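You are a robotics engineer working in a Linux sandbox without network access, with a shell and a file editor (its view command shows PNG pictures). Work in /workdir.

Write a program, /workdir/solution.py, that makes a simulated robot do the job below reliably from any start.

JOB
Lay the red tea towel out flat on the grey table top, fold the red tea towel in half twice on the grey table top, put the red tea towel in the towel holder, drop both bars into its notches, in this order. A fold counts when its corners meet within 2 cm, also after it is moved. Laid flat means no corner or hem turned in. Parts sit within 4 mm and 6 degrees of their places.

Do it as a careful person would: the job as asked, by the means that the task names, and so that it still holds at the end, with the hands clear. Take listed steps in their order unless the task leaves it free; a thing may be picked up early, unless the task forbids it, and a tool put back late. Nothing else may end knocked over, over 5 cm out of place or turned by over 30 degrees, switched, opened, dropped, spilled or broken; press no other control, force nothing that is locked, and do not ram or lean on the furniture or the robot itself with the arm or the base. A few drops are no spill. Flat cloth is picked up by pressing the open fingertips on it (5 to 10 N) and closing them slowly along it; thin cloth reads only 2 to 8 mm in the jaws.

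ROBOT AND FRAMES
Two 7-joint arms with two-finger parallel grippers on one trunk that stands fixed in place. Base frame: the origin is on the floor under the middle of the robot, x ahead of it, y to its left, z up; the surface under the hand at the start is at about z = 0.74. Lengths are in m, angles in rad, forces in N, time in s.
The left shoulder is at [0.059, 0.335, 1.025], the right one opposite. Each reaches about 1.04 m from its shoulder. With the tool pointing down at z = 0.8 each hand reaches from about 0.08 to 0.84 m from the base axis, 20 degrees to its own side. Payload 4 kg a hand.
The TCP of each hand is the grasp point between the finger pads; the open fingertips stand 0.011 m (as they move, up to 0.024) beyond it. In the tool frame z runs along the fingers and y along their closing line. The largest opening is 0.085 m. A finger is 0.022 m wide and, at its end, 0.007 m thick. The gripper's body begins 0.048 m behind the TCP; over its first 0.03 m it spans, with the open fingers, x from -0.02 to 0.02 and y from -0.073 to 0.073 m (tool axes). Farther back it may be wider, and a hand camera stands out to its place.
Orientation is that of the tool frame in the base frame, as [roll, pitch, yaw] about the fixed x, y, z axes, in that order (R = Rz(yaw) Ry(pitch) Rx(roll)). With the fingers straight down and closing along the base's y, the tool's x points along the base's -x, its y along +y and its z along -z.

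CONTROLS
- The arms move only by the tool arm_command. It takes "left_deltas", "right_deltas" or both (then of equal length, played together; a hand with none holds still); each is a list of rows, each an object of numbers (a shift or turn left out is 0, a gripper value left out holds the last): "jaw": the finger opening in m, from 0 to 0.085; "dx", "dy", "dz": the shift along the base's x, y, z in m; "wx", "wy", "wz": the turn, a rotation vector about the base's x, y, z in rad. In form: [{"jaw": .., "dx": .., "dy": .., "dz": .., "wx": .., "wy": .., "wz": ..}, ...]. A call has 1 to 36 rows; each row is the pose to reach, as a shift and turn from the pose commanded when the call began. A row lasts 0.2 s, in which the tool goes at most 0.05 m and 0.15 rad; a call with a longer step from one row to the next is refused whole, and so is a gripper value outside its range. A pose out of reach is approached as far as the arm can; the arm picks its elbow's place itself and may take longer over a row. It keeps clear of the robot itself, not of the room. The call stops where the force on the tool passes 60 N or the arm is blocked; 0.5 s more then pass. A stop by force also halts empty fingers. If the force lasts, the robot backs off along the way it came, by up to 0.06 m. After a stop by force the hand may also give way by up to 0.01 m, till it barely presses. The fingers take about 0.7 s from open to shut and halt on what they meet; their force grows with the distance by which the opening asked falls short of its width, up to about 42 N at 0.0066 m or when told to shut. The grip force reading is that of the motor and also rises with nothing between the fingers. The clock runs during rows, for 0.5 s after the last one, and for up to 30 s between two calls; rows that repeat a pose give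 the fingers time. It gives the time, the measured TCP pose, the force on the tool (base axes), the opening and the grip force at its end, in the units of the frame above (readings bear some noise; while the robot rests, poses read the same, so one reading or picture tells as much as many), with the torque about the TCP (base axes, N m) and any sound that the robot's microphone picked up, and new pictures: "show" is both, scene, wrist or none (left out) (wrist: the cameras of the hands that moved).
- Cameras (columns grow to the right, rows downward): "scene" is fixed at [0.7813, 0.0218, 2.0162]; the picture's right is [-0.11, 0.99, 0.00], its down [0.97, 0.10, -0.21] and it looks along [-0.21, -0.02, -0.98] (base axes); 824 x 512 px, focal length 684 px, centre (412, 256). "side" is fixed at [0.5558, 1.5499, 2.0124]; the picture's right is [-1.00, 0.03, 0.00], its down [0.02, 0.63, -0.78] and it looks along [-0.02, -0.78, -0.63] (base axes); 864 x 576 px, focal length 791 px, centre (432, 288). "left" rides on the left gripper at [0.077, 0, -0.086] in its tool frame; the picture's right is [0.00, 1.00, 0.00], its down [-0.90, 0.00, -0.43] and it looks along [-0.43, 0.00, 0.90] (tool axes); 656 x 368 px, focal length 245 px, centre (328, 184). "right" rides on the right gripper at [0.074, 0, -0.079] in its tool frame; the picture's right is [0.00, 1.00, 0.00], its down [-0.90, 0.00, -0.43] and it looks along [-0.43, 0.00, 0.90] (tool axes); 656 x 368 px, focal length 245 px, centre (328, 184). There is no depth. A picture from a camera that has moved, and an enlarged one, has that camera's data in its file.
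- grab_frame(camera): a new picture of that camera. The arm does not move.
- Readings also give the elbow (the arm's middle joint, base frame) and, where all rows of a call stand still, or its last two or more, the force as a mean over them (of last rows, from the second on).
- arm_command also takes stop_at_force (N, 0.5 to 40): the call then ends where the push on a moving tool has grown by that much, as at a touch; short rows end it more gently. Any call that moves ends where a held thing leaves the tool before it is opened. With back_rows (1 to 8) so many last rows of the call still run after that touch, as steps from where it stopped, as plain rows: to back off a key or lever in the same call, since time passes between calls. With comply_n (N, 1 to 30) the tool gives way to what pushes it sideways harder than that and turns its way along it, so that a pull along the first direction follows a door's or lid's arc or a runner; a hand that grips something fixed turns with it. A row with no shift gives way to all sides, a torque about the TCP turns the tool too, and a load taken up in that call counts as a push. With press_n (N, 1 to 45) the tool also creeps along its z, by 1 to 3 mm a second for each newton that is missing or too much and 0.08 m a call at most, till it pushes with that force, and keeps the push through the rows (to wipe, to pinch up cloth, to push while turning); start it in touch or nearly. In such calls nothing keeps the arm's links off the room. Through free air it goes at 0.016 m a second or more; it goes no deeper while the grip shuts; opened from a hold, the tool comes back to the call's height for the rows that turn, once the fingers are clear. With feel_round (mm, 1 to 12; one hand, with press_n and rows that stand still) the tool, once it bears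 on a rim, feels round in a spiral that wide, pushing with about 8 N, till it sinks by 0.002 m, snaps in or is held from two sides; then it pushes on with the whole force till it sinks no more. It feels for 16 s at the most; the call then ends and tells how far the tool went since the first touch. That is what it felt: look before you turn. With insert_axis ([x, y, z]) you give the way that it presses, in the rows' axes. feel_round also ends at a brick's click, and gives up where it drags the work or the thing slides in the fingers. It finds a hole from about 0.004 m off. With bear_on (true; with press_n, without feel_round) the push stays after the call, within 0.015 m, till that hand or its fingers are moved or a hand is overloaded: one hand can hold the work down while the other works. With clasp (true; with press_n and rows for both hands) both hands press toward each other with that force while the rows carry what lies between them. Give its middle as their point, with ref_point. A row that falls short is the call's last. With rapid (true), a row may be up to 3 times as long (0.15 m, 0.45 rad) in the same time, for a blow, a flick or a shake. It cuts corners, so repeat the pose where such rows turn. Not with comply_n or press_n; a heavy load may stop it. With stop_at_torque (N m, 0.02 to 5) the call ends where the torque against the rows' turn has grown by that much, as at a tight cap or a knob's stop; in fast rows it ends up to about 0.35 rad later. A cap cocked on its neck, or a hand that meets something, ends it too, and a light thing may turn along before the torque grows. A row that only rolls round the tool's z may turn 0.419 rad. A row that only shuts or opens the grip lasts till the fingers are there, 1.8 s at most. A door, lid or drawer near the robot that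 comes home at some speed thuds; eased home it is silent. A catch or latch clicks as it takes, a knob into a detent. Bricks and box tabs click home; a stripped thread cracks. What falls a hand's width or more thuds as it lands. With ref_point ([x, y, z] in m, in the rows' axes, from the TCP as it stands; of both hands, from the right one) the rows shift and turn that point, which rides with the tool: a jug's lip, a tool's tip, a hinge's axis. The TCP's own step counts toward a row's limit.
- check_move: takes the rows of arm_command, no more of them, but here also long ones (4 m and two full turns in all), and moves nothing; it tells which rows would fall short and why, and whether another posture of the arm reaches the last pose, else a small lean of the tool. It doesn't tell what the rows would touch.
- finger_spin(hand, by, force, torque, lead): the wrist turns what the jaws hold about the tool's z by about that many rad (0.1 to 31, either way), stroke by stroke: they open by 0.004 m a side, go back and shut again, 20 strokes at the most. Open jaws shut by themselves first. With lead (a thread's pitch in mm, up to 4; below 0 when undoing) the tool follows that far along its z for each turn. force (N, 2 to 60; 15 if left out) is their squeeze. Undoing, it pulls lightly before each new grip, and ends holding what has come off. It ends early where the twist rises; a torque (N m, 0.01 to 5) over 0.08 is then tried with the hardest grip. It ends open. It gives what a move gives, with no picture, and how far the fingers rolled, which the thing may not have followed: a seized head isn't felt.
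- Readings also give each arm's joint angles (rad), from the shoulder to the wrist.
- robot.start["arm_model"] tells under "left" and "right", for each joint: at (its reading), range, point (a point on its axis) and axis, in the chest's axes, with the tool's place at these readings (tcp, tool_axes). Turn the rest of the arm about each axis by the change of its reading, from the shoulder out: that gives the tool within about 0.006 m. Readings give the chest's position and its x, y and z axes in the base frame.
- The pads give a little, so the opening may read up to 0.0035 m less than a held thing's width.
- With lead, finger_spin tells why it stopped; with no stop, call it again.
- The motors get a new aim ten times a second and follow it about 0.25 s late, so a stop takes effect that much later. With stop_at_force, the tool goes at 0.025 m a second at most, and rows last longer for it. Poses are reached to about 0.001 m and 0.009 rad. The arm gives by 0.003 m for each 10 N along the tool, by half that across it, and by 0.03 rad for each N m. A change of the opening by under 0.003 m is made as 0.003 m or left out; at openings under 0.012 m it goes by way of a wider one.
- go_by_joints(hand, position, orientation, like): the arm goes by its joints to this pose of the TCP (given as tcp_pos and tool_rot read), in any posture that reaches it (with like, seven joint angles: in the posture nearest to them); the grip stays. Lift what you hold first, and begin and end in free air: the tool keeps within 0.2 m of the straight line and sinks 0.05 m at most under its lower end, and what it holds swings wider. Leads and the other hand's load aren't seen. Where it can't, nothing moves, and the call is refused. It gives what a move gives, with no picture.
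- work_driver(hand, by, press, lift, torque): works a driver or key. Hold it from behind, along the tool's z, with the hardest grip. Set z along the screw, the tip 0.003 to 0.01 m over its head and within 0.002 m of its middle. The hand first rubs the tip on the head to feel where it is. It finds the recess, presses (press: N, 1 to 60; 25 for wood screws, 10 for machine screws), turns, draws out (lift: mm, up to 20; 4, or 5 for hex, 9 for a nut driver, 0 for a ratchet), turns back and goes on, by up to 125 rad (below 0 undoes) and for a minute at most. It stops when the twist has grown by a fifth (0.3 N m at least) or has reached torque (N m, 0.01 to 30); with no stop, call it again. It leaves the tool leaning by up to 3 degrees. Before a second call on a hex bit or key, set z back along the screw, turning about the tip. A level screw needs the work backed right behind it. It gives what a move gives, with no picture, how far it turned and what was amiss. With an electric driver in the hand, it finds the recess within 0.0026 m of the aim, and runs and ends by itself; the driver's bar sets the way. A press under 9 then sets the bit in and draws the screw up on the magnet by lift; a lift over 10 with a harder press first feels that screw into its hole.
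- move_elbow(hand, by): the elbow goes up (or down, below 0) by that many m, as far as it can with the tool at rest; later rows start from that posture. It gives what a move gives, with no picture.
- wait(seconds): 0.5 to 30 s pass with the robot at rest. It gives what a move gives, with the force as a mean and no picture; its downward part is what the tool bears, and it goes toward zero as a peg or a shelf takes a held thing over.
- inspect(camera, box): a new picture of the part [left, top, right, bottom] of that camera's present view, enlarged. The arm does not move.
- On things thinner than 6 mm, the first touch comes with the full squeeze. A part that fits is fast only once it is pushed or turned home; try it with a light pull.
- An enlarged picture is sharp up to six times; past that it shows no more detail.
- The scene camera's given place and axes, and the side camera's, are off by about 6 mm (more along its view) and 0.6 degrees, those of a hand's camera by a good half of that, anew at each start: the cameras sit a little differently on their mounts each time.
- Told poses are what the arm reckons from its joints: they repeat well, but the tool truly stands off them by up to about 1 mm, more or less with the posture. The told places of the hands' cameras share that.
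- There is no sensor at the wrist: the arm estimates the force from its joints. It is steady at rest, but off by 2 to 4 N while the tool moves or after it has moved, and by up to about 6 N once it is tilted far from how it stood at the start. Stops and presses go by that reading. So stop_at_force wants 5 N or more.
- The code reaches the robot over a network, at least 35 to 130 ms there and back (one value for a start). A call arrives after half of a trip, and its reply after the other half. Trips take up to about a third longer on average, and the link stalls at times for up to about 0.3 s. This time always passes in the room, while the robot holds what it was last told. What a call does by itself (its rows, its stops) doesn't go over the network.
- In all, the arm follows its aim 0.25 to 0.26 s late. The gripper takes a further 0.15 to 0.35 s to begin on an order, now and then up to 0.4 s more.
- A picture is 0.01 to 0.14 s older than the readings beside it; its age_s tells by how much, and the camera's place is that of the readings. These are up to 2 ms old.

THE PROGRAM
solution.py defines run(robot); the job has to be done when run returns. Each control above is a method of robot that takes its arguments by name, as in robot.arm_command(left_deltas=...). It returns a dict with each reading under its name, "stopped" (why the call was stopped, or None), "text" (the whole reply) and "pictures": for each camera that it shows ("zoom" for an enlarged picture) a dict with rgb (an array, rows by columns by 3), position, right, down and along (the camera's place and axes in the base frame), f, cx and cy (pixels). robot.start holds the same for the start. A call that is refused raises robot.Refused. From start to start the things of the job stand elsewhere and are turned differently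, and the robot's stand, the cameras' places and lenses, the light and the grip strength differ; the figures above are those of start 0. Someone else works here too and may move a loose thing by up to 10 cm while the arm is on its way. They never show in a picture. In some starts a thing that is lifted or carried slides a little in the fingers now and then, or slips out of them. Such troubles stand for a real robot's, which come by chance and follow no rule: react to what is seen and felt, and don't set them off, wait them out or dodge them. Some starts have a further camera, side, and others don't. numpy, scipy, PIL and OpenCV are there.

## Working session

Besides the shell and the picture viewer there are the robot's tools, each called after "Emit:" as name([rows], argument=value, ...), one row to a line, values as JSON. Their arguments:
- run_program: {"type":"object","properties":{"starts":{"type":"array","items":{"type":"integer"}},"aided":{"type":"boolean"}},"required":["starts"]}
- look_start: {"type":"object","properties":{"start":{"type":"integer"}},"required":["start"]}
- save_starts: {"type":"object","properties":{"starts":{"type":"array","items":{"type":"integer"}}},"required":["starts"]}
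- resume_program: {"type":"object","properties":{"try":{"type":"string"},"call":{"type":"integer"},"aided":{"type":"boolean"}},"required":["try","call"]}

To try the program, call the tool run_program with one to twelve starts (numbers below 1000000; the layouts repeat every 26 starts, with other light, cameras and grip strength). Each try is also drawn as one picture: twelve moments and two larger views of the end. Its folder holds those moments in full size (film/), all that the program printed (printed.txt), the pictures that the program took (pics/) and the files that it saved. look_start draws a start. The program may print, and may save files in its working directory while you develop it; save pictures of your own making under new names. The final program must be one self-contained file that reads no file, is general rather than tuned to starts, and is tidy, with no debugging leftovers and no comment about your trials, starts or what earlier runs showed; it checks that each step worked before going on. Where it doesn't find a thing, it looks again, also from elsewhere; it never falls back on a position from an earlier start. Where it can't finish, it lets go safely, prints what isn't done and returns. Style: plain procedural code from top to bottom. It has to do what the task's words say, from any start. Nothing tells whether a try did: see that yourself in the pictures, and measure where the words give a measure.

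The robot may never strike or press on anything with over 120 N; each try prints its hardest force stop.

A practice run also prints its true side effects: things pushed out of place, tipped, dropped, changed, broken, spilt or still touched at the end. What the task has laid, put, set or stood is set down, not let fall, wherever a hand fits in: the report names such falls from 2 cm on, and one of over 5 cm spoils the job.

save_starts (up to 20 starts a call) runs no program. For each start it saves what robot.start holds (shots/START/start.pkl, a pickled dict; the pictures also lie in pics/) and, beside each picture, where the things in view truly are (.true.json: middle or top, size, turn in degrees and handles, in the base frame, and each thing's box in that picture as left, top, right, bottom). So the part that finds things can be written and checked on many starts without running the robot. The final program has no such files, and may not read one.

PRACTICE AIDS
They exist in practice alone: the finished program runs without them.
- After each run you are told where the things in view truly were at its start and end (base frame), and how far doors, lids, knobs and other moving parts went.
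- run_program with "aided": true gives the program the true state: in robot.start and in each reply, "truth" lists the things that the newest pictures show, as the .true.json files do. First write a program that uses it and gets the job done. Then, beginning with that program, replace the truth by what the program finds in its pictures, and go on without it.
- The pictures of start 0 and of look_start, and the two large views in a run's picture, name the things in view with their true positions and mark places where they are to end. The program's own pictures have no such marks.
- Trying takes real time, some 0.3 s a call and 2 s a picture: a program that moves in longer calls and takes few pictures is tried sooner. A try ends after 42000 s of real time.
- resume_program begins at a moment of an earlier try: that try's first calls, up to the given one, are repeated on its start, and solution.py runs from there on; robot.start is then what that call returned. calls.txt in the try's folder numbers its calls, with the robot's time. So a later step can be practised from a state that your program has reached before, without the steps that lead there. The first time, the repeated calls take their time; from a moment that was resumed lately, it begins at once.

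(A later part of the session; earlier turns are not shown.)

```bash
cd /workdir; grep -n "^def \|^class \|^[A-Z_, ]* = " solution.py
```

```text
13:HANDS = ("left", "right")
14:OTHER = {"left": "right", "right": "left"}
15:SIDE = {"left": 1.0, "right": -1.0}
16:SHOULDER = {"left": np.array([0.06, 0.333, 1.025]), "right": np.array([0.06, -0.333, 1.025])}
17:UPPER_ARM, FOREARM, ARM_RADIUS, WRIST_TO_TIP, TCP_TO_TIP = 0.4208, 0.3143, 0.048, 0.3335, 0.024
18:HAND_BALLS = np.array([[0, -0.02, -0.02, 0.02], [0, 0.02, -0.02, 0.02], [0, -0.045, -0.075, 0.027], [0, 0.045, -0.075, 0.027],
22:CAMERA = np.array([0.076, 0.0, -0.107])
23:DOWN = np.diag([-1.0, 1.0, -1.0])
24:UP = np.array([0.0, 0.0, 1.0])
27:TOP, TABLE = 0.74, (0.69, 0.998)
28:LONG, SHORT = 0.50, 0.345
29:HOLDER, RIM, PRONG, NOTCH_AT, SEAT = np.array([0.252, 0.332]), 0.029, 0.06, 0.07, 0.042
30:BAR, SHAFT, SHAFT_DEPTH, CAP = 0.28, 0.014, 0.0215, 0.022
31:EVERYWHERE = (np.array([0.15, -1.1]), np.array([1.15, 0.7]))
34:FIRM, END_INSET, GLIDE = 0.0016, 0.018, 0.0038
36:CARRY, TILT = 0.09, 0.85
38:SWING = ((0.07, 0.06, 0.14, 0.4, 0.0), (0.15, 0.11, 0.2, 0.9, 0.0), (0.23, 0.13, 0.22, 1.57, 0.0),
40:LANDING = ((0.054, (0.08, 0.1), 0.6), (0.016, (0.037, 0.05), 0.7), (-0.006, (0.011, 0.018), 0.7))
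42:TIME_ALLOWED, TIME_TO_FINISH = 1480.0, 260.0
45:S = {"mount": {hand: np.zeros(6) for hand in HANDS}, "calibrated": False, "wall": -2.0}
48:class Trouble(Exception):
52:class Retry(Exception):
57:SETBACKS = (Retry, ValueError, IndexError)
62:def norm(v):
66:def unit(v):
71:def along(angle):
75:def heading(v):
79:def across(v):
83:def wrap(angle, period=2 * math.pi):
87:def at(xy, height):
92:def turn(vector):
96:def turn_vector(matrix):
100:def tool_axes(yaw, lean):
105:def yaw_and_lean(axes, about):
114:def posture(hand, tip, axes):
125:def reach_lean(hand, tip, lean=(0.0, 0.0), way=None, most=1.6):
138:def yaw_room(hand, tip, yaw):
143:def pick_yaw(hand, tip, closing, near=None, then=()):
157:def joints_of(hand):
161:def arm_at(hand, joints):
174:def follow(hand, joints, state):
184:def forecast(hand, joints, path):
188:def balls_of(hand, joints):
196:def wall_gap(hand, course):
201:def strain(hand, course):
208:def set_elbow(hand, path):
232:def clearance(joints):
238:def prepare(paths):
256:def note(reply, zoomed=None):
267:def time_left():
271:def report(what, why):
275:def tool_pose(hand):
280:def tip_of(hand):
285:def width(hand):
289:def holds(hand):
293:def read_hand(hand):
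299:def play(paths, **options):
333:def go_home():
347:def between(hand, a, b, part):
355:def row_load(a, b, speed):
362:def move(goals, speed=0.23, hold=0, **options):
386:def project(pic, points):
392:def remounted(pic, fix):
398:def grab(camera):
402:def enlarged(hand, pic, points):
409:def over(hand, xy, yaw, height, ahead=0.17):
422:def look(goals):
428:def disc(radius):
432:def sample(pic, points):
444:def from_above(pic, low, high, height, cell):
450:def tints(rgb, shown):
460:def cloth_view(pics, low, high, height=0.002, cell=0.001):
500:def fit_line(points):
508:def crossing(p, u, q, v):
512:def read_off(view, layer, points):
516:def off_outline(view, point):
520:def straight_run(view, index, step):
533:def weave_match(view, xy, way, radius=0.033):
546:def tip_at(view, index):
564:def find_tips(view):
573:def corner_toward(view, way):
591:def ramp(values, zero, one):
595:def looks_like(rgb, shown):
604:def table_edge(pics, low, high, axis, sign):
622:def best_match(pic, kind, low, high, height, shape, ring, angles):
645:def placed(pose, points):
650:def edge_points(pose, model, heights):
655:def find_edges(pic, kind, pose, model, reach):
675:def fit_edges(pics, kind, start, model):
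701:def rough_holder(pic, low, high):
707:def exact_holder(pic, pose):
714:def rough_bars(pic, low, high):
731:def exact_bar(pics, pose):
744:def finger_short(jaw):
749:def level_lean(hand, xy, yaw, most=0.5):
754:def side_yaw(hand):
759:def zone_view(pics, height=0.002):
765:def survey_pictures(x=None):
773:def survey():
781:def tip_again(view, tip):
792:def corner_again(view, corner):
799:def close_look(aims, find):
811:def find_mount(pics, xy):
831:def calibrate(view):
840:def edge_from(view, origin, way, band=0.03):
848:def outline_box(view, way):
866:def measure(view, height):
878:def pinch(jobs, tilt=0.0):
900:def lifts(hands):
915:def check_hold(*hands):
921:def let_go(hands=HANDS, jaw=0.04):
926:def put_down():
941:def recover():
953:def pull_taut(most):
962:def pair(x, height, span, y=None, **more):
968:def together(*pairs):
972:def tip_yaw(hand, tip):
982:def take_tip(hand, tip):
992:def park(hand, y):
998:def draw_in(span, length, end, low=0.01, y=None):
1010:def free_end(pic, held):
1023:def take_lowest(holder):
1047:def stretch(height, slack, most):
1054:def lay_diagonal():
1067:def hand_over(hand):
1073:def take_peak(hand):
1087:def take_best_tip(view, tried):
1103:def take_top(view):
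1117:def open_out(holder):
1135:def hem_corners(view, side):
1146:def lay_from_hem(ends, deeper):
1165:def fingertip(hand, xy, height):
1173:def smooth(hand, corner, middle):
1185:def is_flat(box, lays):
1193:def is_stuck(view, lays):
1201:def lay_flat(folded):
1235:def pinch_ridge(spots, closing, gap, base=0.0):
1249:def strip_y():
1254:def stripes(view, spot, way):
1260:def stripe_shift(pattern, view, spot, way, reach):
1266:def middle_end(box, hand):
1277:def first_fold(box):
1293:def corner_near(view, guess, u, v):
1304:def corners_of(box):
1311:def check_shape(box, length, breadth, slack, what):
1317:def check_strip(strip, flat):
1326:def check_stack(stack, flat, slack):
1341:def take_end(corner, way):
1355:def take_flap(way, hem_length):
1380:def held_depth(pic, planned):
1392:def second_fold(strip):
1423:def see_stack(hand, middle, way, base=0.0):
1437:def trail(hold, course, end, down):
1449:def into_holder(box):
1468:def beyond_walls(holder, points):
1474:def check_in_holder(flat):
1483:def fetch_back():
1507:def box_corners(pose, size, height):
1512:def see_holder():
1530:def notch_line(holder, side):
1535:def lies_on(bar, line):
1540:def bar_share(pic, line):
1548:def sits(bar, line):
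1556:def bar_picture(bar, aslant):
1567:def see_bar(guess):
1589:def spare_place():
1595:def loose_bars(holder, filled):
1616:def bar_grip(pose, yaw, offset, pitch, lift=0.0):
1624:def lifted(bar, yaw, offset, pitch):
1629:def obstacles(holder, bars):
1639:def plan_grip(bar, line, points):
1658:def lower(goal):
1664:def check_bar_held():
1669:def leave_bar():
1676:def stand_up(bar, yaw, offset, pitch):
1691:def take_bar(bar, yaw, offset, pitch, blocked):
1707:def set_bar(bar, line, points, blocked):
1727:def drop_bars():
1762:def find_holder():
1774:def table_edges(pics):
1780:def set_zone(near, left, right):
1786:def find_zone(scene):
1808:def find_things():
1821:def stow_towel():
1849:def clear_hands():
1861:def run(robot):
```

```bash
cd /workdir; sed -n 1,58p solution.py; sed -n 250,445p solution.py
```

```text
"""Lays the tea towel flat, folds it in half twice, puts it in the holder and drops both bars into their notches.

Everything is found with the cameras. Each step is checked in new pictures, and is done again if it did not come right."""
import itertools
import math

import cv2
import numpy as np
from scipy import ndimage, optimize
from scipy.spatial.transform import Rotation

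# The robot. A hand's body is taken as balls (x, y, z, radius), given in the tool's axes from the shut fingertips.
HANDS = ("left", "right")
OTHER = {"left": "right", "right": "left"}
SIDE = {"left": 1.0, "right": -1.0}
SHOULDER = {"left": np.array([0.06, 0.333, 1.025]), "right": np.array([0.06, -0.333, 1.025])}
UPPER_ARM, FOREARM, ARM_RADIUS, WRIST_TO_TIP, TCP_TO_TIP = 0.4208, 0.3143, 0.048, 0.3335, 0.024
HAND_BALLS = np.array([[0, -0.02, -0.02, 0.02], [0, 0.02, -0.02, 0.02], [0, -0.045, -0.075, 0.027], [0, 0.045, -0.075, 0.027],
                       [0, 0, -0.12, 0.04], [0, 0, -0.17, 0.042], [0, 0, -0.22, 0.045], [0, 0, -0.275, 0.046],
                       [0.076, 0, -0.12, 0.023], [0.047, -0.025, -0.18, 0.026], [0.047, 0.025, -0.18, 0.026],
                       [-0.046, 0, -0.128, 0.027]])
CAMERA = np.array([0.076, 0.0, -0.107])
DOWN = np.diag([-1.0, 1.0, -1.0])
UP = np.array([0.0, 0.0, 1.0])

# The sizes of the table, the towel, the holder and a bar, and the part of the room in which they are sought.
TOP, TABLE = 0.74, (0.69, 0.998)
LONG, SHORT = 0.50, 0.345
HOLDER, RIM, PRONG, NOTCH_AT, SEAT = np.array([0.252, 0.332]), 0.029, 0.06, 0.07, 0.042
BAR, SHAFT, SHAFT_DEPTH, CAP = 0.28, 0.014, 0.0215, 0.022
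EVERYWHERE = (np.array([0.15, -1.1]), np.array([1.15, 0.7]))

# The least opening of a firm pinch, how far from its end the doubled towel is held, and the height of a stroking fingertip.
FIRM, END_INSET, GLIDE = 0.0016, 0.018, 0.0038
# How high a bar is carried, and the tilt that stands it up from its side.
CARRY, TILT = 0.09, 0.85
# The second fold: the right hand's swing (ahead, back, height, turn, lean), and the landing (way left, both heights, tilt).
SWING = ((0.07, 0.06, 0.14, 0.4, 0.0), (0.15, 0.11, 0.2, 0.9, 0.0), (0.23, 0.13, 0.22, 1.57, 0.0),
         (0.3, 0.13, 0.22, 2.5, 0.15), (0.35, 0.13, 0.215, 3.1, 0.4))
LANDING = ((0.054, (0.08, 0.1), 0.6), (0.016, (0.037, 0.05), 0.7), (-0.006, (0.011, 0.018), 0.7))
# The seconds after which the job is given up, and how many of them are kept for the steps after the laying out.
TIME_ALLOWED, TIME_TO_FINISH = 1480.0, 260.0

# What is known: the newest readings, each hand's state, the cameras' mounts, and where the table and the holder are.
S = {"mount": {hand: np.zeros(6) for hand in HANDS}, "calibrated": False, "wall": -2.0}


class Trouble(Exception):
    """The job cannot go on."""


class Retry(Exception):
    """A step went wrong and has to begin again with a new look."""


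# A picture that defeats a fit is met like any other setback, with a new look.
SETBACKS = (Retry, ValueError, IndexError)

    if min(gaps) < min(0.005, gaps[0] - 0.003):
        raise Retry("the arms would meet")


# ---------------------------------------------------------------- moving

def note(reply, zoomed=None):
    """Keeps the newest readings, and corrects the hand cameras' pictures by what is known of their mounts."""
    if "left_tcp_pos" in reply:
        S["now"] = reply
    pics = reply.get("pictures") or {}
    for name, hand in (("left", "left"), ("right", "right"), ("zoom", zoomed)):
        if name in pics and hand in HANDS:
            pics[name] = {**remounted(pics[name], S["mount"][hand]), "jaw": width(hand)}
    return reply


def time_left():
    return TIME_ALLOWED - S["now"]["time_s"]


def report(what, why):
    print("%s at %d s: %s" % (what, S["now"]["time_s"], str(why).split(";")[0]))


def tool_pose(hand):
    now = S["now"]
    return np.array(now[hand + "_tcp_pos"], float), Rotation.from_euler("xyz", now[hand + "_tool_rot"]).as_matrix()


def tip_of(hand):
    tcp, axes = tool_pose(hand)
    return tcp + TCP_TO_TIP * axes[:, 2]


def width(hand):
    return S["now"][hand + "_width"]


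def holds(hand):
    return S[hand]["jaw"] == 0.0 and width(hand) > 0.0007


def read_hand(hand):
    """Takes the hand's place, yaw and lean from the readings; the yaw's winding comes from the last joint."""
    about = heading(tip_of(hand) - SHOULDER[hand]) + math.pi - SIDE[hand] * joints_of(hand)[6]
    S[hand] = {"tip": tip_of(hand), **yaw_and_lean(tool_pose(hand)[1], about), "jaw": S.get(hand, {}).get("jaw")}


def play(paths, **options):
    """Plays lists of hand states, one for each row, in as many calls as it takes."""
    count = len(next(iter(paths.values())))
    prepare(paths)
    size = math.ceil(count / math.ceil(count / 36))
    for first in range(0, count, size):
        rows = {}
        for hand, path in paths.items():
            tcp, axes = tool_pose(hand)
            rows[hand + "_deltas"] = []
            for state in path[first:first + size]:
                aim = tool_axes(state["yaw"], state["lean"])
                step = np.r_[state["tip"] - TCP_TO_TIP * aim[:, 2] - tcp, turn_vector(aim @ axes.T)]
                row = dict(zip(("dx", "dy", "dz", "wx", "wy", "wz"), map(float, step)))
                if state["jaw"] is not None:
                    row["jaw"] = float(state["jaw"])
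                rows[hand + "_deltas"].append(row)
        last = first + size >= count
        try:
            reply = note(S["robot"].arm_command(**rows, **{k: v for k, v in options.items() if last or k != "show"}))
        except S["robot"].Refused as why:
            raise Retry(str(why)) from why
        missed = 0.0
        for hand, path in paths.items():
            S[hand] = dict(path[min(first + size, count) - 1])
            missed = max(missed, norm(tip_of(hand) - S[hand]["tip"]))
            read_hand(hand)
        if reply["stopped"] and "stop_at_force" in options and "left the tool" not in reply["stopped"]:
            break
        if reply["stopped"] or missed > 0.05:
            raise Retry(reply["stopped"] or "a hand fell short of its goal")
    return reply


def go_home():
    """Takes each arm, by its joints, to the posture in which it began."""
    start, done = S["robot"].start, []
    for hand in HANDS * 2:
        try:
            if hand not in done:
                note(S["robot"].go_by_joints(hand=hand, position=start[hand + "_tcp_pos"], orientation=start[hand + "_tool_rot"],
                                             like=start[hand + "_joint angles"]))
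                done.append(hand)
        except S["robot"].Refused:
            continue
        read_hand(hand)


def between(hand, a, b, part):
    state = {k: a[k] + (b[k] - a[k]) * part for k in ("tip", "yaw", "lean")}
    lean = reach_lean(hand, state["tip"], state["lean"])
    state["lean"] = state["lean"] if lean is None else lean
    state["jaw"] = b["jaw"]
    return state


def row_load(a, b, speed):
    """The step from one hand state to the next, as a part of what one row may hold."""
    ra, rb = tool_axes(a["yaw"], a["lean"]), tool_axes(b["yaw"], b["lean"])
    shift = norm(b["tip"] - a["tip"] - TCP_TO_TIP * (rb[:, 2] - ra[:, 2]))
    return max(shift / (0.2 * speed), norm(turn_vector(rb @ ra.T)) / 0.14)


def move(goals, speed=0.23, hold=0, **options):
    """Moves the hands together through their lists of goals (tip, yaw, lean, jaw; what is left out stays)."""
    goals = {h: g if isinstance(g, list) else [g] for h, g in goals.items()}
    ends = {h: dict(S[h]) for h in goals}
    paths = {h: [dict(S[h])] for h in goals}
    for leg in range(max(len(g) for g in goals.values())):
        starts = ends
        ends = {h: {**starts[h], **(g[leg] if leg < len(g) else {})} for h, g in goals.items()}
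        for end in ends.values():
            end["tip"], end["lean"] = np.asarray(end["tip"], float), np.asarray(end["lean"], float)
        parts = np.linspace(0.0, 1.0, 13)
        fine = {h: [paths[h][-1]] + [between(h, starts[h], ends[h], p) for p in parts[1:]] for h in goals}
        loads = np.max([[row_load(a, b, speed) for a, b in zip(f, f[1:])] for f in fine.values()], axis=0)
        total = np.r_[0.0, np.cumsum(loads + 1e-6)]
        for place in np.interp(np.linspace(0.0, total[-1], math.ceil(total[-1]) + 1)[1:], total, range(13)):
            i = min(int(place), 11)
            for h, f in fine.items():
                state = {k: f[i][k] + (f[i + 1][k] - f[i][k]) * (place - i) for k in ("tip", "yaw", "lean")}
                paths[h].append({**state, "jaw": ends[h]["jaw"]})
    return play({h: p[1:] + [p[-1]] * hold for h, p in paths.items()}, **options)


# ---------------------------------------------------------------- seeing

def project(pic, points):
    d = np.asarray(points, float) - pic["position"]
    depth = np.maximum(d @ pic["along"], 1e-6)
    return np.stack([pic["cx"] + pic["f"] * (d @ pic["right"]) / depth, pic["cy"] + pic["f"] * (d @ pic["down"]) / depth], -1)


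def remounted(pic, fix):
    """The picture with its camera shifted and turned a little, both in the camera's own axes."""
    axes = np.array([pic["right"], pic["down"], pic["along"]], float)
    return {**pic, "position": pic["position"] + fix[:3] @ axes, **dict(zip(("right", "down", "along"), turn(fix[3:]) @ axes))}


def grab(camera):
    return note(S["robot"].grab_frame(camera=camera))["pictures"][camera]


def enlarged(hand, pic, points):
    """A new, enlarged picture of the part of pic that holds the points."""
    px, size = project(pic, points), pic["rgb"].shape[1::-1]
    box = np.r_[np.clip(px.min(0), 0, np.subtract(size, 60)), np.clip(px.max(0), 60, size)]
    return note(S["robot"].inspect(camera=hand, box=[int(v) for v in box]), hand)["pictures"]["zoom"]


def over(hand, xy, yaw, height, ahead=0.17):
    """The goal at which the hand's camera is so high over the table and sees xy a little ahead, leaning round it for reach."""
    outward = unit(xy - SHOULDER[hand][:2])
    for angle in sorted(np.arange(-0.5, 0.9, 0.02), key=abs):
        axes = tool_axes(yaw, angle * outward)
        ray = axes @ [-ahead, 0.0, 1.0]
        tip = at(xy, 0.0) + ray * height / ray[2] - axes @ CAMERA
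        span, bend = posture(hand, tip, axes)
        if 0.28 <= span <= 0.708 and bend <= 1.88:
            return {"tip": tip, "yaw": yaw, "lean": angle * outward}
    raise Retry("a place to be looked at is out of reach")


def look(goals):
    """Moves the hands to their goals and gives their cameras' pictures."""
    reply = move(goals, hold=1, show="wrist")
    return {h: reply["pictures"][h] if h in reply["pictures"] else grab(h) for h in goals}


def disc(radius):
    return cv2.getStructuringElement(cv2.MORPH_ELLIPSE, (2 * radius + 1, 2 * radius + 1))


def sample(pic, points):
    """The picture's colours at a grid of points, and which of them it shows clear of the hand's own fingers."""
    px = (project(pic, points) - 0.5).astype(np.float32)
    rows, cols = pic["rgb"].shape[:2]
    shown = (px[..., 0] > 0) & (px[..., 0] < cols - 1) & (px[..., 1] > 0) & (px[..., 1] < rows - 1)
    if "jaw" in pic:
        u, v = np.abs(px[..., 0] - pic["cx"]) / pic["f"], (px[..., 1] - pic["cy"]) / pic["f"]
        gap = 4.0 * pic["jaw"]
        shown &= (v < 0.11) | (u > 0.12 + gap + 1.25 * (v - 0.11)) | ((u < gap - 0.05) & (v < 0.55))
    return cv2.remap(np.asarray(pic["rgb"], np.float32), px[..., 0], px[..., 1], cv2.INTER_LINEAR), shown


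def from_above(pic, low, high, height, cell):
    """The picture redrawn on a level plane (rows along x, columns along y), and where it has something to show."""
```

```bash
cd /workdir; sed -n 740,975p solution.py
```

```text
# ---------------------------------------------------------------- handling cloth

def finger_short(jaw):
    """How far the open fingertips stay behind the place of the shut ones."""
    return 0.013 * (jaw / 0.085) ** 2.3


def level_lean(hand, xy, yaw, most=0.5):
    """A lean about the closing line that reaches xy, so that both fingertips meet the table together."""
    return reach_lean(hand, at(xy, 0.0), way=along(yaw), most=most)


def side_yaw(hand):
    """The yaw at which the hand's camera stands toward the other hand."""
    return math.pi - SIDE[hand] * math.pi / 2


def zone_view(pics, height=0.002):
    table = S["table"]
    return cloth_view(pics, np.array([table["near"] - 0.03, table["middle"] - 0.42]),
                      np.array([table["far"], table["left"] + 0.03]), height)


def survey_pictures(x=None):
    """Looks at the free part of the table with both hands' cameras."""
    table = S["table"]
    x = table["front"] + 0.13 if x is None else x
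    return list(look({h: {**over(h, np.array([x, table["middle"] + SIDE[h] * 0.16]), side_yaw(h), 0.47), "jaw": 0.085}
                      for h in HANDS}).values())


def survey():
    pics = survey_pictures()
    view = zone_view(pics)
    if view is None:
        raise Retry("the towel is not seen")
    return {**view, "pics": pics}


def tip_again(view, tip):
    """The tip as a closer view shows it: the like tip nearest to it, or else the outline's end in its direction."""
    tips = [t for t in find_tips(view) if norm(t["point"] - tip["point"]) < 0.035 and t["inward"] @ tip["inward"] > 0.5]
    if tips:
        return min(tips, key=lambda t: norm(t["point"] - tip["point"]))
    offsets = view["outline"] - tip["point"]
    close = view["free"] & (np.linalg.norm(offsets, axis=1) < 0.06)
    index = np.argmin(offsets @ tip["inward"] + 0.3 * np.abs(offsets @ across(tip["inward"])) + ~close)
    return {**tip, "point": view["outline"][index]} if close.any() else None


def corner_again(view, corner):
    """The corner as a closer view shows it."""
    tips = [t for t in find_tips(view) if t["clean"]] + [corner_toward(view, -corner["inward"])]
    return next((t for t in tips if t and norm(t["point"] - corner["point"]) < 0.03),
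                corner if off_outline(view, corner["point"]) < corner["blunt"] + 0.008 else None)


def close_look(aims, find):
    """Looks closely at a tip with each hand, (tip, yaw) for each, and gives the tips as they are found from there."""
    pics = look({h: {**over(h, t["point"] + 0.02 * t["inward"], yaw, 0.225, 0.24), "jaw": 0.07} for h, (t, yaw) in aims.items()})
    found = {}
    for hand, (tip, _) in aims.items():
        view = cloth_view([pics[hand]], tip["point"] - 0.14, tip["point"] + 0.14)
        found[hand] = view and find(view, tip)
        if not found[hand]:
            raise Retry("the towel is not where it was")
    return found


def find_mount(pics, xy):
    """The shift and turn of a hand's camera at which its pictures of the spread towel round xy agree best."""
    x, y = np.meshgrid(*(np.arange(c - 0.18, c + 0.18, 0.003) for c in xy), indexing="ij")
    grid = np.stack([x, y, np.full_like(x, TOP + 0.002)], -1)
    doubt, fix = np.array([0.004, 0.004, 0.012, 0.006, 0.006, 0.006]), np.zeros(6)

    def misfit(fix, blur, shown=None):
        rgb, seen = map(np.array, zip(*(sample(remounted(pic, fix * doubt), grid) for pic in pics)))
        shown = ndimage.binary_erosion(seen, np.ones((1, 4 * blur + 1, 4 * blur + 1))) if shown is None else shown
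        red = ndimage.gaussian_filter(np.log((rgb[..., 0] + 6) / (rgb[..., 1] + 6)), (0, blur, blur))
        return (red - (red * shown).sum(0) / np.maximum(shown.sum(0), 1))[shown], shown

    for blur in (4, 4, 4, 3, 3, 2, 2, 1, 1, 1, 1):
        error, shown = misfit(fix, blur)
        slopes = np.array([(misfit(fix + 0.1 * step, blur, shown)[0] - error) / 0.1 for step in np.eye(6)])
        weighted = slopes / (error.var() + error ** 2) / (60 * blur ** 2)
        fix = fix - np.linalg.solve(weighted @ slopes.T + np.eye(6), weighted @ error + fix)
    return fix * doubt if np.abs(fix).max() < 4 else np.zeros(6)


def calibrate(view):
    """Finds how the hands' cameras sit on their mounts, from pictures of the spread towel at several yaws and heights."""
    spots = {h: view["middle"] + [0.0, SIDE[h] * 0.16] for h in HANDS}
    shots = [look({h: over(h, spots[h], side_yaw(h) + SIDE[h] * by, height, 0.2) for h in HANDS})
             for by, height in ((0.0, 0.26), (math.pi / 2, 0.3), (math.pi, 0.26), (math.pi, 0.44), (math.pi / 2, 0.44))]
    S["mount"] = {h: find_mount([shot[h] for shot in shots] + [pic], spots[h]) for h, pic in zip(HANDS, view["pics"])}
    S["calibrated"] = True


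def edge_from(view, origin, way, band=0.03):
    """How far the outline lies from origin along way."""
    line = view["outline"] - origin
    far = line @ way
    far = far[(np.abs(line @ across(way)) < band) & (far > 0)]
    return float(np.median(far)) if len(far) else 0.0


def outline_box(view, way):
    """The rectangle that fits the outline, its length about along way; and how far the outline falls short or spills over."""
    angle = math.radians(cv2.minAreaRect(view["outline"].astype(np.float32))[2])
    way, middle = along(heading(way) + wrap(angle - heading(way), math.pi / 2)), view["middle"]
    for _ in range(3):
        ahead, behind = (edge_from(view, middle, s * way, 0.06) for s in (1, -1))
        length, middle = ahead + behind, middle + way * (ahead - behind) / 2
        cuts = [middle + s * way * 0.33 * length for s in (1, -1)]
        sides = np.array([[edge_from(view, cut, s * across(way), 0.12 * length) for s in (1, -1)] for cut in cuts])
        cuts = [cut + across(way) * (left - right) / 2 for cut, (left, right) in zip(cuts, sides)]
        middle, way, breadth = np.mean(cuts, 0), unit(cuts[0] - cuts[1]), sides.sum() / 2
    own = (view["outline"] - middle) @ np.array([way, across(way)]).T
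    out = np.max(np.abs(own) - [length / 2, breadth / 2], axis=1)
    blunt = [np.min(np.linalg.norm(own - [u * length / 2, v * breadth / 2], axis=1)) for u in (-1, 1) for v in (-1, 1)]
    return {"view": view, "middle": middle, "way": way, "length": length, "breadth": breadth,
            "short": max(-out.min(), 0.7 * max(blunt)), "spill": out.max()}


def measure(view, height):
    """Looks at both ends of the spread towel from close above; gives the rectangle that fits it."""
    box = outline_box(view, [0.0, 1.0])
    by = heading(box["way"]) - math.pi / 2
    pics = look({h: over(h, box["middle"] + SIDE[h] * box["way"] * 0.2, side_yaw(h) + by, 0.27, 0.2) for h in HANDS})
    pics = view["pics"] + list(pics.values())
    view = zone_view(pics, height)
    if view is None:
        raise Retry("the towel is not where it was")
    return outline_box(view, box["way"])


def pinch(jobs, tilt=0.0):
    """Takes the cloth's edge: the inner finger stays pressed on the cloth, and the outer one comes in from just off it.

    A job is (edge, inward, depth, yaw). A tilt sets the outer finger lower."""
    goals, ways = {}, {}
    for hand, (edge, inward, depth, yaw) in jobs.items():
        closing, gap = across(along(yaw)) * np.sign(across(along(yaw)) @ inward), depth + 0.012
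        xy = edge + depth * inward - closing * gap / 2
        lean = reach_lean(hand, at(xy, 0.0), tilt * closing, along(yaw), 0.75)
        lean = reach_lean(hand, at(xy, 0.0)) if lean is None else lean
        if lean is None:
            raise Retry("the towel is out of reach")
        low = 0.007 - finger_short(gap) + 0.011 * math.sin(norm(lean))
        goals[hand] = [{"tip": at(xy, 0.06), "yaw": yaw, "lean": lean, "jaw": gap}, {"tip": at(xy, 0.018)}, {"tip": at(xy, low)}]
        ways[hand] = np.r_[closing * gap / 2, 0.0]
    move(goals, speed=0.18)
    parts = np.r_[np.ones(4), np.linspace(1, 0, 8), 0.0]
    play({h: [{**S[h], "jaw": S[h]["jaw"] * k, "tip": S[h]["tip"] + (1 - k) * way} for k in parts] for h, way in ways.items()},
         press_n=7)
    return all(width(hand) > FIRM for hand in jobs)


def lifts(hands):
    """Lifts what the hands have pinched a little; if one has no firm hold, they set it down again and let go."""
    spots = {h: S[h]["tip"] for h in hands}
    if all(width(hand) > FIRM for hand in hands):
        try:
            move({h: {"tip": at(spots[h], 0.075)} for h in hands}, speed=0.13, hold=1)
        except Retry as why:
            report("A lift ended early", why)
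        if all(holds(hand) for hand in hands):
            return True
        move({h: {"tip": at(spots[h], 0.012)} for h in hands}, speed=0.13)
    let_go(hands)
    return False


def check_hold(*hands):
    for hand in hands:
        if not holds(hand):
            raise Retry("the %s hand is empty" % hand)


def let_go(hands=HANDS, jaw=0.04):
    """Opens the hands where they are and lifts them clear."""
    move({h: [{"jaw": jaw}, {}, {}, {}, {"tip": at(S[h]["tip"], max(0.1, S[h]["tip"][2] - TOP))}] for h in hands})


def put_down():
    """Draws whatever cloth still hangs from the hands well onto the table, and lets go."""
    hands = [h for h in HANDS if holds(h) and S[h]["tip"][2] > TOP + 0.05]
    if len(hands) == 1:
        hand, table = hands[0], S["table"]
        move({OTHER[hand]: [{"jaw": 0.04}, {"tip": S[OTHER[hand]]["tip"] + [0.0, -SIDE[hand] * 0.1, 0.08]},
                            park(OTHER[hand], table["middle"])]})
        move({hand: [{"tip": at([table["front"] + x, table["middle"]], z), "lean": (0.0, 0.0)}
                     for x, z in ((0.1, 0.55), (0.2, 0.2), (0.3, 0.04))]})
    elif hands:
        shift = at([S["table"]["front"] + 0.25, S["table"]["middle"]], 0.04) - (S["left"]["tip"] + S["right"]["tip"]) / 2
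        move({h: [{"tip": S[h]["tip"] + shift * [0.5, 1.0, 0.0]}, {"tip": S[h]["tip"] + shift}] for h in HANDS})
    let_go()


def recover():
    """Puts down what is held; arms that have got into an awkward posture first go back to the one they began in."""
    for _ in range(2):
        try:
            put_down()
            if all(abs(joints_of(hand)[2]) < 1.3 for hand in HANDS):
                return
        except Retry as why:
            report("The arms go back to their first posture", why)
        go_home()


def pull_taut(most):
    """Draws the hands apart along y until the cloth pulls; gives the span."""
    span = abs(S["left"]["tip"][1] - S["right"]["tip"][1])
    if most > span:
        move({h: {"tip": S[h]["tip"] + [0.0, SIDE[h] * (most - span) / 2, 0.0]} for h in HANDS}, speed=0.025, stop_at_force=5)
    check_hold(*HANDS)
    return norm(tip_of("left") - tip_of("right"))


def pair(x, height, span, y=None, **more):
    """Goals for two hands that hold a line along y."""
    y = S["table"]["middle"] if y is None else y
    return {h: {"tip": at([x, y + SIDE[h] * span / 2], height), **more} for h in HANDS}


def together(*pairs):
    return {h: [p[h] for p in pairs] for h in HANDS}


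def tip_yaw(hand, tip):
    """The yaw that pinches a tip so that the cloth will face the other hand at yaw pi, and how far reach turns it aside."""
    middle = heading(at(tip["point"], 0.0) - SHOULDER[hand]) + math.pi
    for by in sorted(np.arange(-3.1, 3.11, 0.1), key=abs):
```

```bash
cd /workdir; sed -n 1160,1510p solution.py; sed -n 1805,1875p solution.py
```

```text
          for h in HANDS}, speed=0.08)
    let_go()
    return True


def fingertip(hand, xy, height):
    """The goal at which the shut fingers end so high over the table."""
    lean = reach_lean(hand, at(xy, 0.0))
    if lean is None:
        raise Retry("the towel is out of reach")
    return {"tip": at(xy, height + 0.011 * math.sin(norm(lean))), "yaw": math.pi, "lean": lean, "jaw": 0.0}


def smooth(hand, corner, middle):
    """Holds the towel's middle down with the other hand and strokes outward over a turned-in corner, to open it."""
    holder, spot = OTHER[hand], middle - [0.0, SIDE[hand] * 0.03]
    start, end, back = (corner["point"] + inset * corner["inward"] for inset in (0.075, 0.002, 0.018))
    move({holder: [fingertip(holder, spot, height) for height in (0.15, 0.15, 0.02, 0.006)],
          hand: [fingertip(hand, start + [0.0, SIDE[hand] * 0.06], 0.15), fingertip(hand, start, 0.05)]}, speed=0.2)
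    play({holder: [S[holder]] * 5}, press_n=8, bear_on=True)
    move({hand: [fingertip(hand, xy, height)
                 for xy, height in ((start, 0.012), (start, GLIDE), (end, GLIDE), (back, 0.02), (back, 0.05))]}, speed=0.12)
    move({h: {"tip": at(S[h]["tip"], 0.15)} for h in HANDS})


def is_flat(box, lays):
    """Whether the outline has the towel's full size and four whole corners; often pinched corners may curl up a little more."""
    blunt = 0.012 if lays < 3 else 0.0135 if lays < 5 else 0.015
    hems = [hem_corners(box["view"], side) for side in (1, -1)]
    return (box["length"] > LONG - 0.016 and box["breadth"] > SHORT + 0.003 and max(box["short"], box["spill"]) < 0.0115
            and all(hem and all(corner["blunt"] < blunt for corner in hem.values()) for hem in hems))


def is_stuck(view, lays):
    """Whether laying the towel from a long hem will not do: it is not spread enough, or a short hem has stayed turned in."""
    spread = view["area"] / (LONG * SHORT)
    if not lays:
        return spread < 0.62
    return lays == 7 or spread < 0.8 or outline_box(view, [0.0, 1.0])["length"] < LONG - 0.024


def lay_flat(folded):
    """Works on the towel until it lies flat with its long hems along y; gives the rectangle that fits it.

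    It is laid from one long hem and then from the other, so that no corner stays curled from the first pinches."""
    lays, misses, tried, smoothed = 0, 0, [], False
    while time_left() > TIME_TO_FINISH:
        try:
            view = survey()
            spread, near = view["area"] / (LONG * SHORT), hem_corners(view, -1)
            if spread > 0.8 and not S["calibrated"]:
                calibrate(view)
            elif lays > 1 and spread > 0.97 and is_flat(box := measure(view, 0.002), lays):
                return box
            elif not near or misses == 3 or is_stuck(view, lays):
                lays, misses, smoothed = 0, 0, False
                by_top, folded = folded, not folded
                open_out(take_top(view) if by_top else take_best_tip(view, tried))
                folded = False
            else:
                turned_in = [h for h in HANDS if near[h]["blunt"] > (0.016 if lays else 0.0125) and lays != 1 and not smoothed]
                for hand in turned_in:
                    smooth(hand, near[hand], view["middle"])
                smoothed = bool(turned_in)
                if not turned_in:
                    lays, misses = (lays + 1, 0) if lay_from_hem(near, 0.004 * misses) else (lays, misses + 1)
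        except SETBACKS as why:
            report("Laying the towel flat goes on", why)
            misses = min(misses + 1, 3)
            recover()
    raise Trouble("the towel does not lie flat")


# ---------------------------------------------------------------- folding

def pinch_ridge(spots, closing, gap, base=0.0):
    """Presses both fingertips of each hand on the cloth and shuts them evenly, so that a ridge rises at its spot."""
    goals = {}
    for hand, xy in spots.items():
        yaw = pick_yaw(hand, at(xy, 0.0), closing, near=side_yaw(hand))
        lean = level_lean(hand, xy, yaw)
        if lean is None:
            raise Retry("the towel is out of reach")
        low = 0.008 - finger_short(gap) + 0.011 * math.sin(norm(lean))
        goals[hand] = [{"tip": at(xy, base + height), "yaw": yaw, "lean": lean, "jaw": gap} for height in (0.06, 0.02, low)]
    move(goals, speed=0.18)
    play({h: [{**S[h], "jaw": gap * k} for k in [1.0] * 6 + list(np.linspace(1, 0, 8)[1:]) + [0.0]] for h in spots}, press_n=8)


def strip_y():
    """Where along y the doubled towel is laid: as near the robot's middle as the table, the holder and the bars allow."""
    return np.clip(-0.1, S["table"]["right"] + LONG / 2 + 0.03, S["table"]["left"] - LONG / 2 - 0.04)


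def stripes(view, spot, way):
    """The towel's redness along a line through spot."""
    return read_off(view, "red", spot + np.arange(-0.04, 0.04, 0.001)[:, None, None] * way
                    + np.arange(-0.015, 0.015, 0.001)[:, None] * across(way)).mean(1)


def stripe_shift(pattern, view, spot, way, reach):
    """How far along way from spot a pattern of stripes fits best."""
    return max(np.arange(-reach, reach, 0.0005),
               key=lambda shift: np.corrcoef(pattern, stripes(view, spot + shift * way, way))[0, 1])


def middle_end(box, hand):
    """Where the towel's long middle line meets this hand's end. The stripes are followed, as the towel may lie bowed."""
    view, way, side = box["view"], SIDE[hand] * box["way"], across(box["way"])
    spot = box["middle"] + side * (edge_from(view, box["middle"], side, 0.05) - edge_from(view, box["middle"], -side, 0.05)) / 2
    pattern = stripes(view, spot, side)
    for _ in range(4):
        spot = spot + way * (box["length"] / 2 - 0.02) / 4
        spot = spot + side * stripe_shift(pattern, view, spot, side, 0.01)
    return spot + way * edge_from(view, spot, way, 0.015)


def first_fold(box):
    """Lifts the flat towel by its long middle line, so that it hangs doubled, and draws it in over the table's edge."""
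    way, table, ends = box["way"], S["table"], {h: middle_end(box, h) for h in HANDS}
    for inset, gap in ((0.016, 0.034), (0.022, 0.04), (0.016, 0.03)):
        pinch_ridge({h: ends[h] - SIDE[h] * inset * way for h in HANDS}, across(way), gap)
        if lifts(HANDS):
            break
    else:
        raise Retry("the towel's middle cannot be pinched")
    span, y = norm(S["left"]["tip"] - S["right"]["tip"]), strip_y()
    move({h: {**goal, "yaw": side_yaw(h)} for h, goal in pair(box["middle"][0], 0.21, span - 0.006, y).items()}, speed=0.15)
    check_hold(*HANDS)
    draw_in(span - 0.003, SHORT / 2, table["front"] + SHORT / 2 - 0.01, 0.01, y)
    let_go(jaw=0.014)


def corner_near(view, guess, u, v):
    """The corner of the outline near guess whose two edges face along u and v."""
    if view is not None:
        inside = guess - 0.045 * u - 0.025 * v
        inside = inside + u * (edge_from(view, inside, u, 0.008) - 0.022)
        corner = inside + 0.022 * u + v * edge_from(view, inside, v, 0.01)
        if norm(corner - guess) < 0.03:
            return corner
    raise Retry("the towel is not where it was")


def corners_of(box):
    """The outline's corners: those behind along the box's way, then those ahead, each with the one on its left first."""
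    sides = [(end * box["way"], side * across(box["way"])) for end in (-1, 1) for side in (1, -1)]
    return np.array([corner_near(box["view"], box["middle"] + (u * box["length"] + v * box["breadth"]) / 2, u, v)
                     for u, v in sides])


def check_shape(box, length, breadth, slack, what):
    """Makes sure that the outline is a rectangle of about that size, as it is only when the layers lie on each other."""
    if max(abs(box["length"] - length), abs(box["breadth"] - breadth), box["short"] - 0.003, box["spill"] - 0.002) > slack:
        raise Retry("the layers of the %s do not lie on each other" % what)


def check_strip(strip, flat):
    """Makes sure that no layer of the doubled towel stands out at its corners."""
    check_shape(strip, flat["length"], flat["breadth"] / 2, 0.01, "first fold")
    near_right, far_right, near_left, far_left = corners_of(strip)
    broadest = max((near - far) @ across(strip["way"]) for near, far in ((near_right, far_right), (near_left, far_left)))
    if broadest > flat["breadth"] / 2 + 0.007 or (near_left - near_right) @ strip["way"] > LONG + 0.006:
        raise Retry("the corners of the first fold do not meet")


def check_stack(stack, flat, slack):
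    """Makes sure that the twice folded towel is smooth and that, by its stripes, the top layer's corner lies on the others."""
    check_shape(stack, flat["length"] / 2, flat["breadth"] / 2, slack, "second fold")
    view, way = stack["view"], stack["way"] * np.sign(stack["way"][1])
    spots = [stack["middle"] + u * (stack["length"] / 2 - 0.03) * way + v * (stack["breadth"] / 2 - 0.03) * across(way)
             for u in np.linspace(-1, 1, 7) for v in np.linspace(-1, 1, 5)]
    top, bottom, offsets = corner_toward(flat["view"], np.array([1, -1]))["point"], corners_of({**stack, "way": way})[2], []
    for (u, v), (p, q) in zip(itertools.permutations((flat["way"], across(flat["way"]))),
                              itertools.permutations((-way, -across(way)))):
        pattern = stripes(flat["view"], top + 0.06 * u + 0.035 * v, u)
        offsets.append(stripe_shift(pattern, view, bottom + 0.06 * p + 0.035 * q, p, 0.0215))
    if min(weave_match(view, spot, way).real for spot in spots) < 0.43 or norm(offsets) > 0.011:
        raise Retry("the corners of the second fold do not meet")


def take_end(corner, way):
    """Pinches the right end of the first fold with the right hand; gives how far from the fold's edge it holds."""
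    out, yaw = -across(way), heading(way) + math.pi
    for depth, tilt in ((0.024, 0.0), (0.024, 0.06), (0.027, 0.1)):
        pic = look({"right": {**over("right", corner + END_INSET * way, yaw, 0.24, 0.2), "jaw": 0.06},
                    "left": park("left", corner[1] + LONG / 2)})["right"]
        view = cloth_view([pic], corner - 0.13, corner + 0.13, 0.006)
        corner = corner_near(view, corner, -way, out)
        pinch({"right": (corner + END_INSET * way, -out, depth, yaw)}, tilt)
        if lifts(["right"]):
            return depth
    raise Retry("the doubled towel is not firmly held")


def take_flap(way, hem_length):
    """Swings the held end over like a door, so that its loose corners hang free; the left hand takes them by their faces."""
    out, start = -across(way), S["right"]["tip"][:2]
    legs = [{"tip": at(start + ahead * way - back * out, height), "yaw": heading(way) + math.pi - angle, "lean": lean * way}
            for ahead, back, height, angle, lean in SWING]
    sag = 0.285 + 0.455 * (reach_lean("right", legs[-1]["tip"], legs[-1]["lean"]) @ way)
    corner = legs[-1]["tip"] + np.r_[hem_length * math.sin(sag) * way - 0.008 * out, -hem_length * math.cos(sag)]
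    hem, inward, fingers = (np.r_[-math.sin(a) * way, math.cos(a)]
                            for a in (sag - 0.12, sag - 0.12 + math.pi / 2, 0.5 + math.pi / 2))
    grip = {"yaw": heading(way) + 0.35, "lean": (0.5 - math.pi / 2) * way, "jaw": 0.085}
    move({"right": legs[:3]}, speed=0.15)
    middle = corner + 0.08 * hem + 0.012 * np.r_[out, 0.0]
    move({"right": legs[3:], "left": [{}, {**grip, "tip": middle - 0.1 * fingers}]}, speed=0.15, hold=1)
    for depth in (0.03, 0.042):
        check_hold("right")
        move({"left": [{"tip": middle + depth * inward - 0.075 * fingers, "jaw": 0.085}, {"tip": middle + depth * inward}]},
             speed=0.12, hold=1)
        move({"left": [{"jaw": 0.03}, {}, {"tip": corner + depth * inward}]}, speed=0.08)
        move({"left": [{"jaw": 0.0}, {}]})
        if width("left") > FIRM:
            return depth
        move({"left": [{"jaw": 0.085}, {}, {}]})
    raise Retry("the hanging corners are not firmly held")


def held_depth(pic, planned):
    """How far the hem lies behind the left hand's fingertips, as the right hand's camera sees it."""
    x, z = np.meshgrid(np.arange(0.014, 0.032, 0.001), np.arange(planned - 0.014, planned + 0.016, 0.0005))
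    axes, rgb = tool_pose("left")[1], np.asarray(pic["rgb"], np.float32)
    tinted = {**pic, "rgb": np.dstack(tints(rgb, np.ones(rgb.shape[:2], bool)))}
    tint, shown = sample(tinted, tip_of("left") + x[..., None] * axes[:, 0] - z[..., None] * axes[:, 2])
    red, yellow, light = np.moveaxis(tint, -1, 0)
    bare = ndimage.binary_opening((red < np.where(light < -0.9, 0.4, 0.1)) | (yellow > 0.6 * red + 0.06), np.ones((4, 1))) & shown
    depths = z[bare.argmax(0), 0][bare.any(0) & (bare.argmax(0) > 2)]
    return float(np.median(depths)) + 0.002 if len(depths) > 6 else planned


def second_fold(strip):
    """Carries the doubled towel's right end over in both hands and lays it on the left end; gives the middle of the stack."""
    way, out = strip["way"], -across(strip["way"])
    near_right, far_right, near_left, far_left = corners_of(strip)
    pinched = take_end(far_right, way)
    breadth = (far_right - near_right) @ out
    depth = take_flap(way, breadth - pinched + 0.005)

    def goals(short, heights, tilt):
        right = at(far_left - (pinched - 0.002) * out - (END_INSET + short) * way, heights[0])
        left = at(near_left + 0.008 * out - (depth + short) * way, heights[1])
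        return {"right": {"tip": right, "yaw": heading(way),
                          "lean": reach_lean("right", right, min(0.3, 2 * short) * way, way if short > 0.1 else None)},
                "left": {"tip": left, "yaw": heading(way) + math.pi / 2, "lean": 0.17 * out - tilt * way}}

    pics = look(goals(0.13, (0.145, 0.16), 0.55))
    check_hold(*HANDS)
    high = np.minimum(near_left + [0.13, 0.06], [2.0, S["table"]["left"]])
    view = cloth_view([pics["left"]], near_left - [0.06, 0.08], high, 0.008)
    shift = corner_near(view, near_left, way, -out) - near_left
    near_left, far_left, depth = near_left + shift, far_left + shift, held_depth(pics["right"], depth)
    move(together(*(goals(*leg) for leg in LANDING)), speed=0.1)
    check_hold(*HANDS)
    left, right, ahead, aside = S["left"]["tip"], S["right"]["tip"], np.r_[way, 0.0], np.r_[out, 0.0]
    move({"left": [{}, {}, {"jaw": 0.022, "tip": left + 0.006 * UP}, {}, {}, {}, {"tip": left + 0.04 * ahead + 0.012 * UP},
                   {"tip": at(left + 0.06 * ahead, 0.1)}, park("left", near_left[1] - 0.1)],
          "right": [{"jaw": 0.012, "tip": right + 0.002 * aside + 0.001 * UP}, {}, {}, {}, {}, {},
                    {"tip": at(right + 0.002 * aside, 0.05)}, {"tip": at(right - 0.03 * ahead, 0.12)}]})
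    return (near_left + far_left) / 2 - way * strip["length"] / 4


def see_stack(hand, middle, way, base=0.0):
    """Looks at the twice folded towel from above; gives the rectangle that fits it."""
    for _ in range(4):
        yaw = math.pi + wrap(heading(way) - math.pi / 2, math.pi)
        pic = look({hand: {**over(hand, middle, yaw, 0.32, 0.2), "jaw": 0.085}})[hand]
        view = cloth_view([pic], middle - 0.3, middle + 0.3, base + 0.008)
        if view is None:
            break
        if view["free"].all() and norm(view["middle"] - middle) < 0.04:
            return outline_box(view, way)
        middle = view["middle"]
    raise Retry("the folded towel is not seen whole")


def trail(hold, course, end, down):
    """Points (xy, course) on which to lead the towel, like a trailer, until it lies straight along down behind end."""
    axle, path = hold - 0.17 * along(course), []
    while not path or (end - hold) @ along(down) > 0.0025 and len(path) < 250:
        wish = down - math.atan((axle - end) @ across(along(down)) / 0.18)
        hold = hold + 0.005 * along(course + np.clip(3 * wrap(wish - course), -0.6, 0.6))
        course += wrap(heading(hold - axle) - course)
        axle = hold - 0.17 * along(course)
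        path.append((hold, course))
    return path[::-6][::-1]


def into_holder(box):
    """Takes the folded towel by the middle of its second fold and leads it over the holder's side wall, its open end trailing."""
    way, holder = box["way"], S["holder"]
    down = holder[2] - math.pi / 2
    edge = box["middle"] + way * edge_from(box["view"], box["middle"], way, 0.015)
    if not pinch({"right": (edge, -way, 0.02, heading(way) + 1.5 * math.pi)}):
        raise Retry("the folded towel is not firmly held")
    end = holder[:2] + along(down) * (box["length"] / 2 - 0.02)
    goals = []
    for i, (xy, course) in enumerate(trail(S["right"]["tip"][:2], heading(way), end, down)):
        height = min(0.03 * (i + 1.5), np.interp(norm(end - xy), [0.0, 0.03, 0.12, 0.2], [0.024, 0.035, 0.065, 0.07]))
        goals.append({"tip": at(xy, height), "yaw": course + 1.5 * math.pi, "lean": (0.0, 0.0)})
    for part in (goals[:2], goals[2:]):
        if part:
            move({"right": part}, speed=0.12)
        check_hold("right")
    let_go(["right"], jaw=0.03)


def beyond_walls(holder, points):
    """How far each point lies outside the holder; below 0 inside it."""
    own = (points - holder[:2]) @ np.array([along(holder[2]), across(along(holder[2]))]).T
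    return np.max(np.abs(own) - HOLDER / 2, axis=1)


def check_in_holder(flat):
    """Makes sure that the towel lies inside the holder's walls, folded as it was."""
    holder = S["holder"]
    box = see_stack("right", holder[:2], along(holder[2] - math.pi / 2), 0.008)
    if beyond_walls(holder, box["view"]["outline"]).max() > -0.008:
        raise Retry("the towel does not lie inside the holder")
    check_stack(box, flat, 0.008)


def fetch_back():
    """Lifts the towel out of the holder or off its wall, if it lies there, and puts it on the free part of the table."""
    for _ in range(4):
        holder, _ = see_holder()
        pic = look({"right": over("right", holder[:2] + [0.0, 0.1], math.pi, 0.44, 0.22)})["right"]
        view = cloth_view([pic], holder[:2] - 0.3, holder[:2] + [0.3, 0.55], 0.015)
        if view is None:
            return
        cells = np.argwhere(view["mask"][::4, ::4]) * 4
        points = cells * view["cell"] + view["low"]
        depth = ndimage.distance_transform_edt(view["mask"])[tuple(cells.T)] * view["cell"]
        beyond = beyond_walls(holder, points)
        if beyond.min() > 0.0:
            return
        best = np.argmax(np.minimum(depth, 0.03) + np.minimum(np.abs(beyond), 0.06))
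        move({"left": park("left", S["table"]["middle"])})
        pinch_ridge({"right": points[best]}, [0.0, 1.0], 0.05, 0.016 if beyond[best] < 0 else 0.006)
        if holds("right"):
            move({"right": {"tip": at(points[best], 0.55)}}, speed=0.15)
        put_down()


# ---------------------------------------------------------------- the bars

def box_corners(pose, size, height):
    """The corners of a level rectangle round a pose."""
    return [at(p, height) for p in placed(pose, np.array([[-1, -1], [-1, 1], [1, 1], [1, -1]]) * size / 2)]

    set_zone(*edges, max([p[1] for p in box_corners(S["holder"], HOLDER, 0.0)] + ends))


def find_things():
    """Finds the holder, the table's edges and the free room on the table."""
    for _ in range(3):
        try:
            S["holder"] = find_holder()
            find_zone(S["robot"].start["pictures"]["scene"])
            return
        except SETBACKS as why:
            report("The table is looked over again", why)
            go_home()
    raise Trouble("the table cannot be looked over")


def stow_towel():
    """Lays the towel flat, folds it twice and puts it in the holder; whenever a check fails, it begins again."""
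    begun = carried = False
    while time_left() > TIME_TO_FINISH:
        try:
            if carried:
                let_go(["right"])
                fetch_back()
                carried = False
            if begun:
                recover()
            again, begun = begun, True
            flat = lay_flat(again)
            first_fold(flat)
            strip = measure(survey(), 0.004)
            check_strip(strip, flat)
            middle = second_fold(strip)
            stack = see_stack("right", middle, along(see_holder()[0][2] - math.pi / 2))
            check_stack(stack, flat, 0.02)
            carried = True
            into_holder(stack)
            check_in_holder(flat)
            return
        except SETBACKS as why:
            report("The towel is begun again", why)
    raise Trouble("the folds did not come right")


def clear_hands():
    """Sets down what a hand still holds, and takes both hands clear of the things."""
    try:
        if holds("right") and width("right") > SHAFT - 0.005:
            leave_bar()
        elif any(holds(hand) for hand in HANDS):
            recover()
        move({h: {"tip": at(S[h]["tip"], max(0.25, S[h]["tip"][2] - TOP)), "jaw": 0.06} for h in HANDS})
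    except Retry:
        go_home()


def run(robot):
    S.update(robot=robot, arms=robot.start["arm_model"])
    note(robot.start)
    for hand in HANDS:
        read_hand(hand)
    steps = [(find_things, "finding the things"), (stow_towel, "laying, folding and stowing the towel"),
             (drop_bars, "dropping the bars into their notches")]
    try:
        while steps:
            steps[0][0]()
            steps.pop(0)
        print("The towel lies folded in the holder, and both bars sit in their notches.")
    except (Trouble, *SETBACKS) as why:
        print("Not done: %s (%s)." % ("; ".join(name for _, name in steps), why))
    clear_hands()
```

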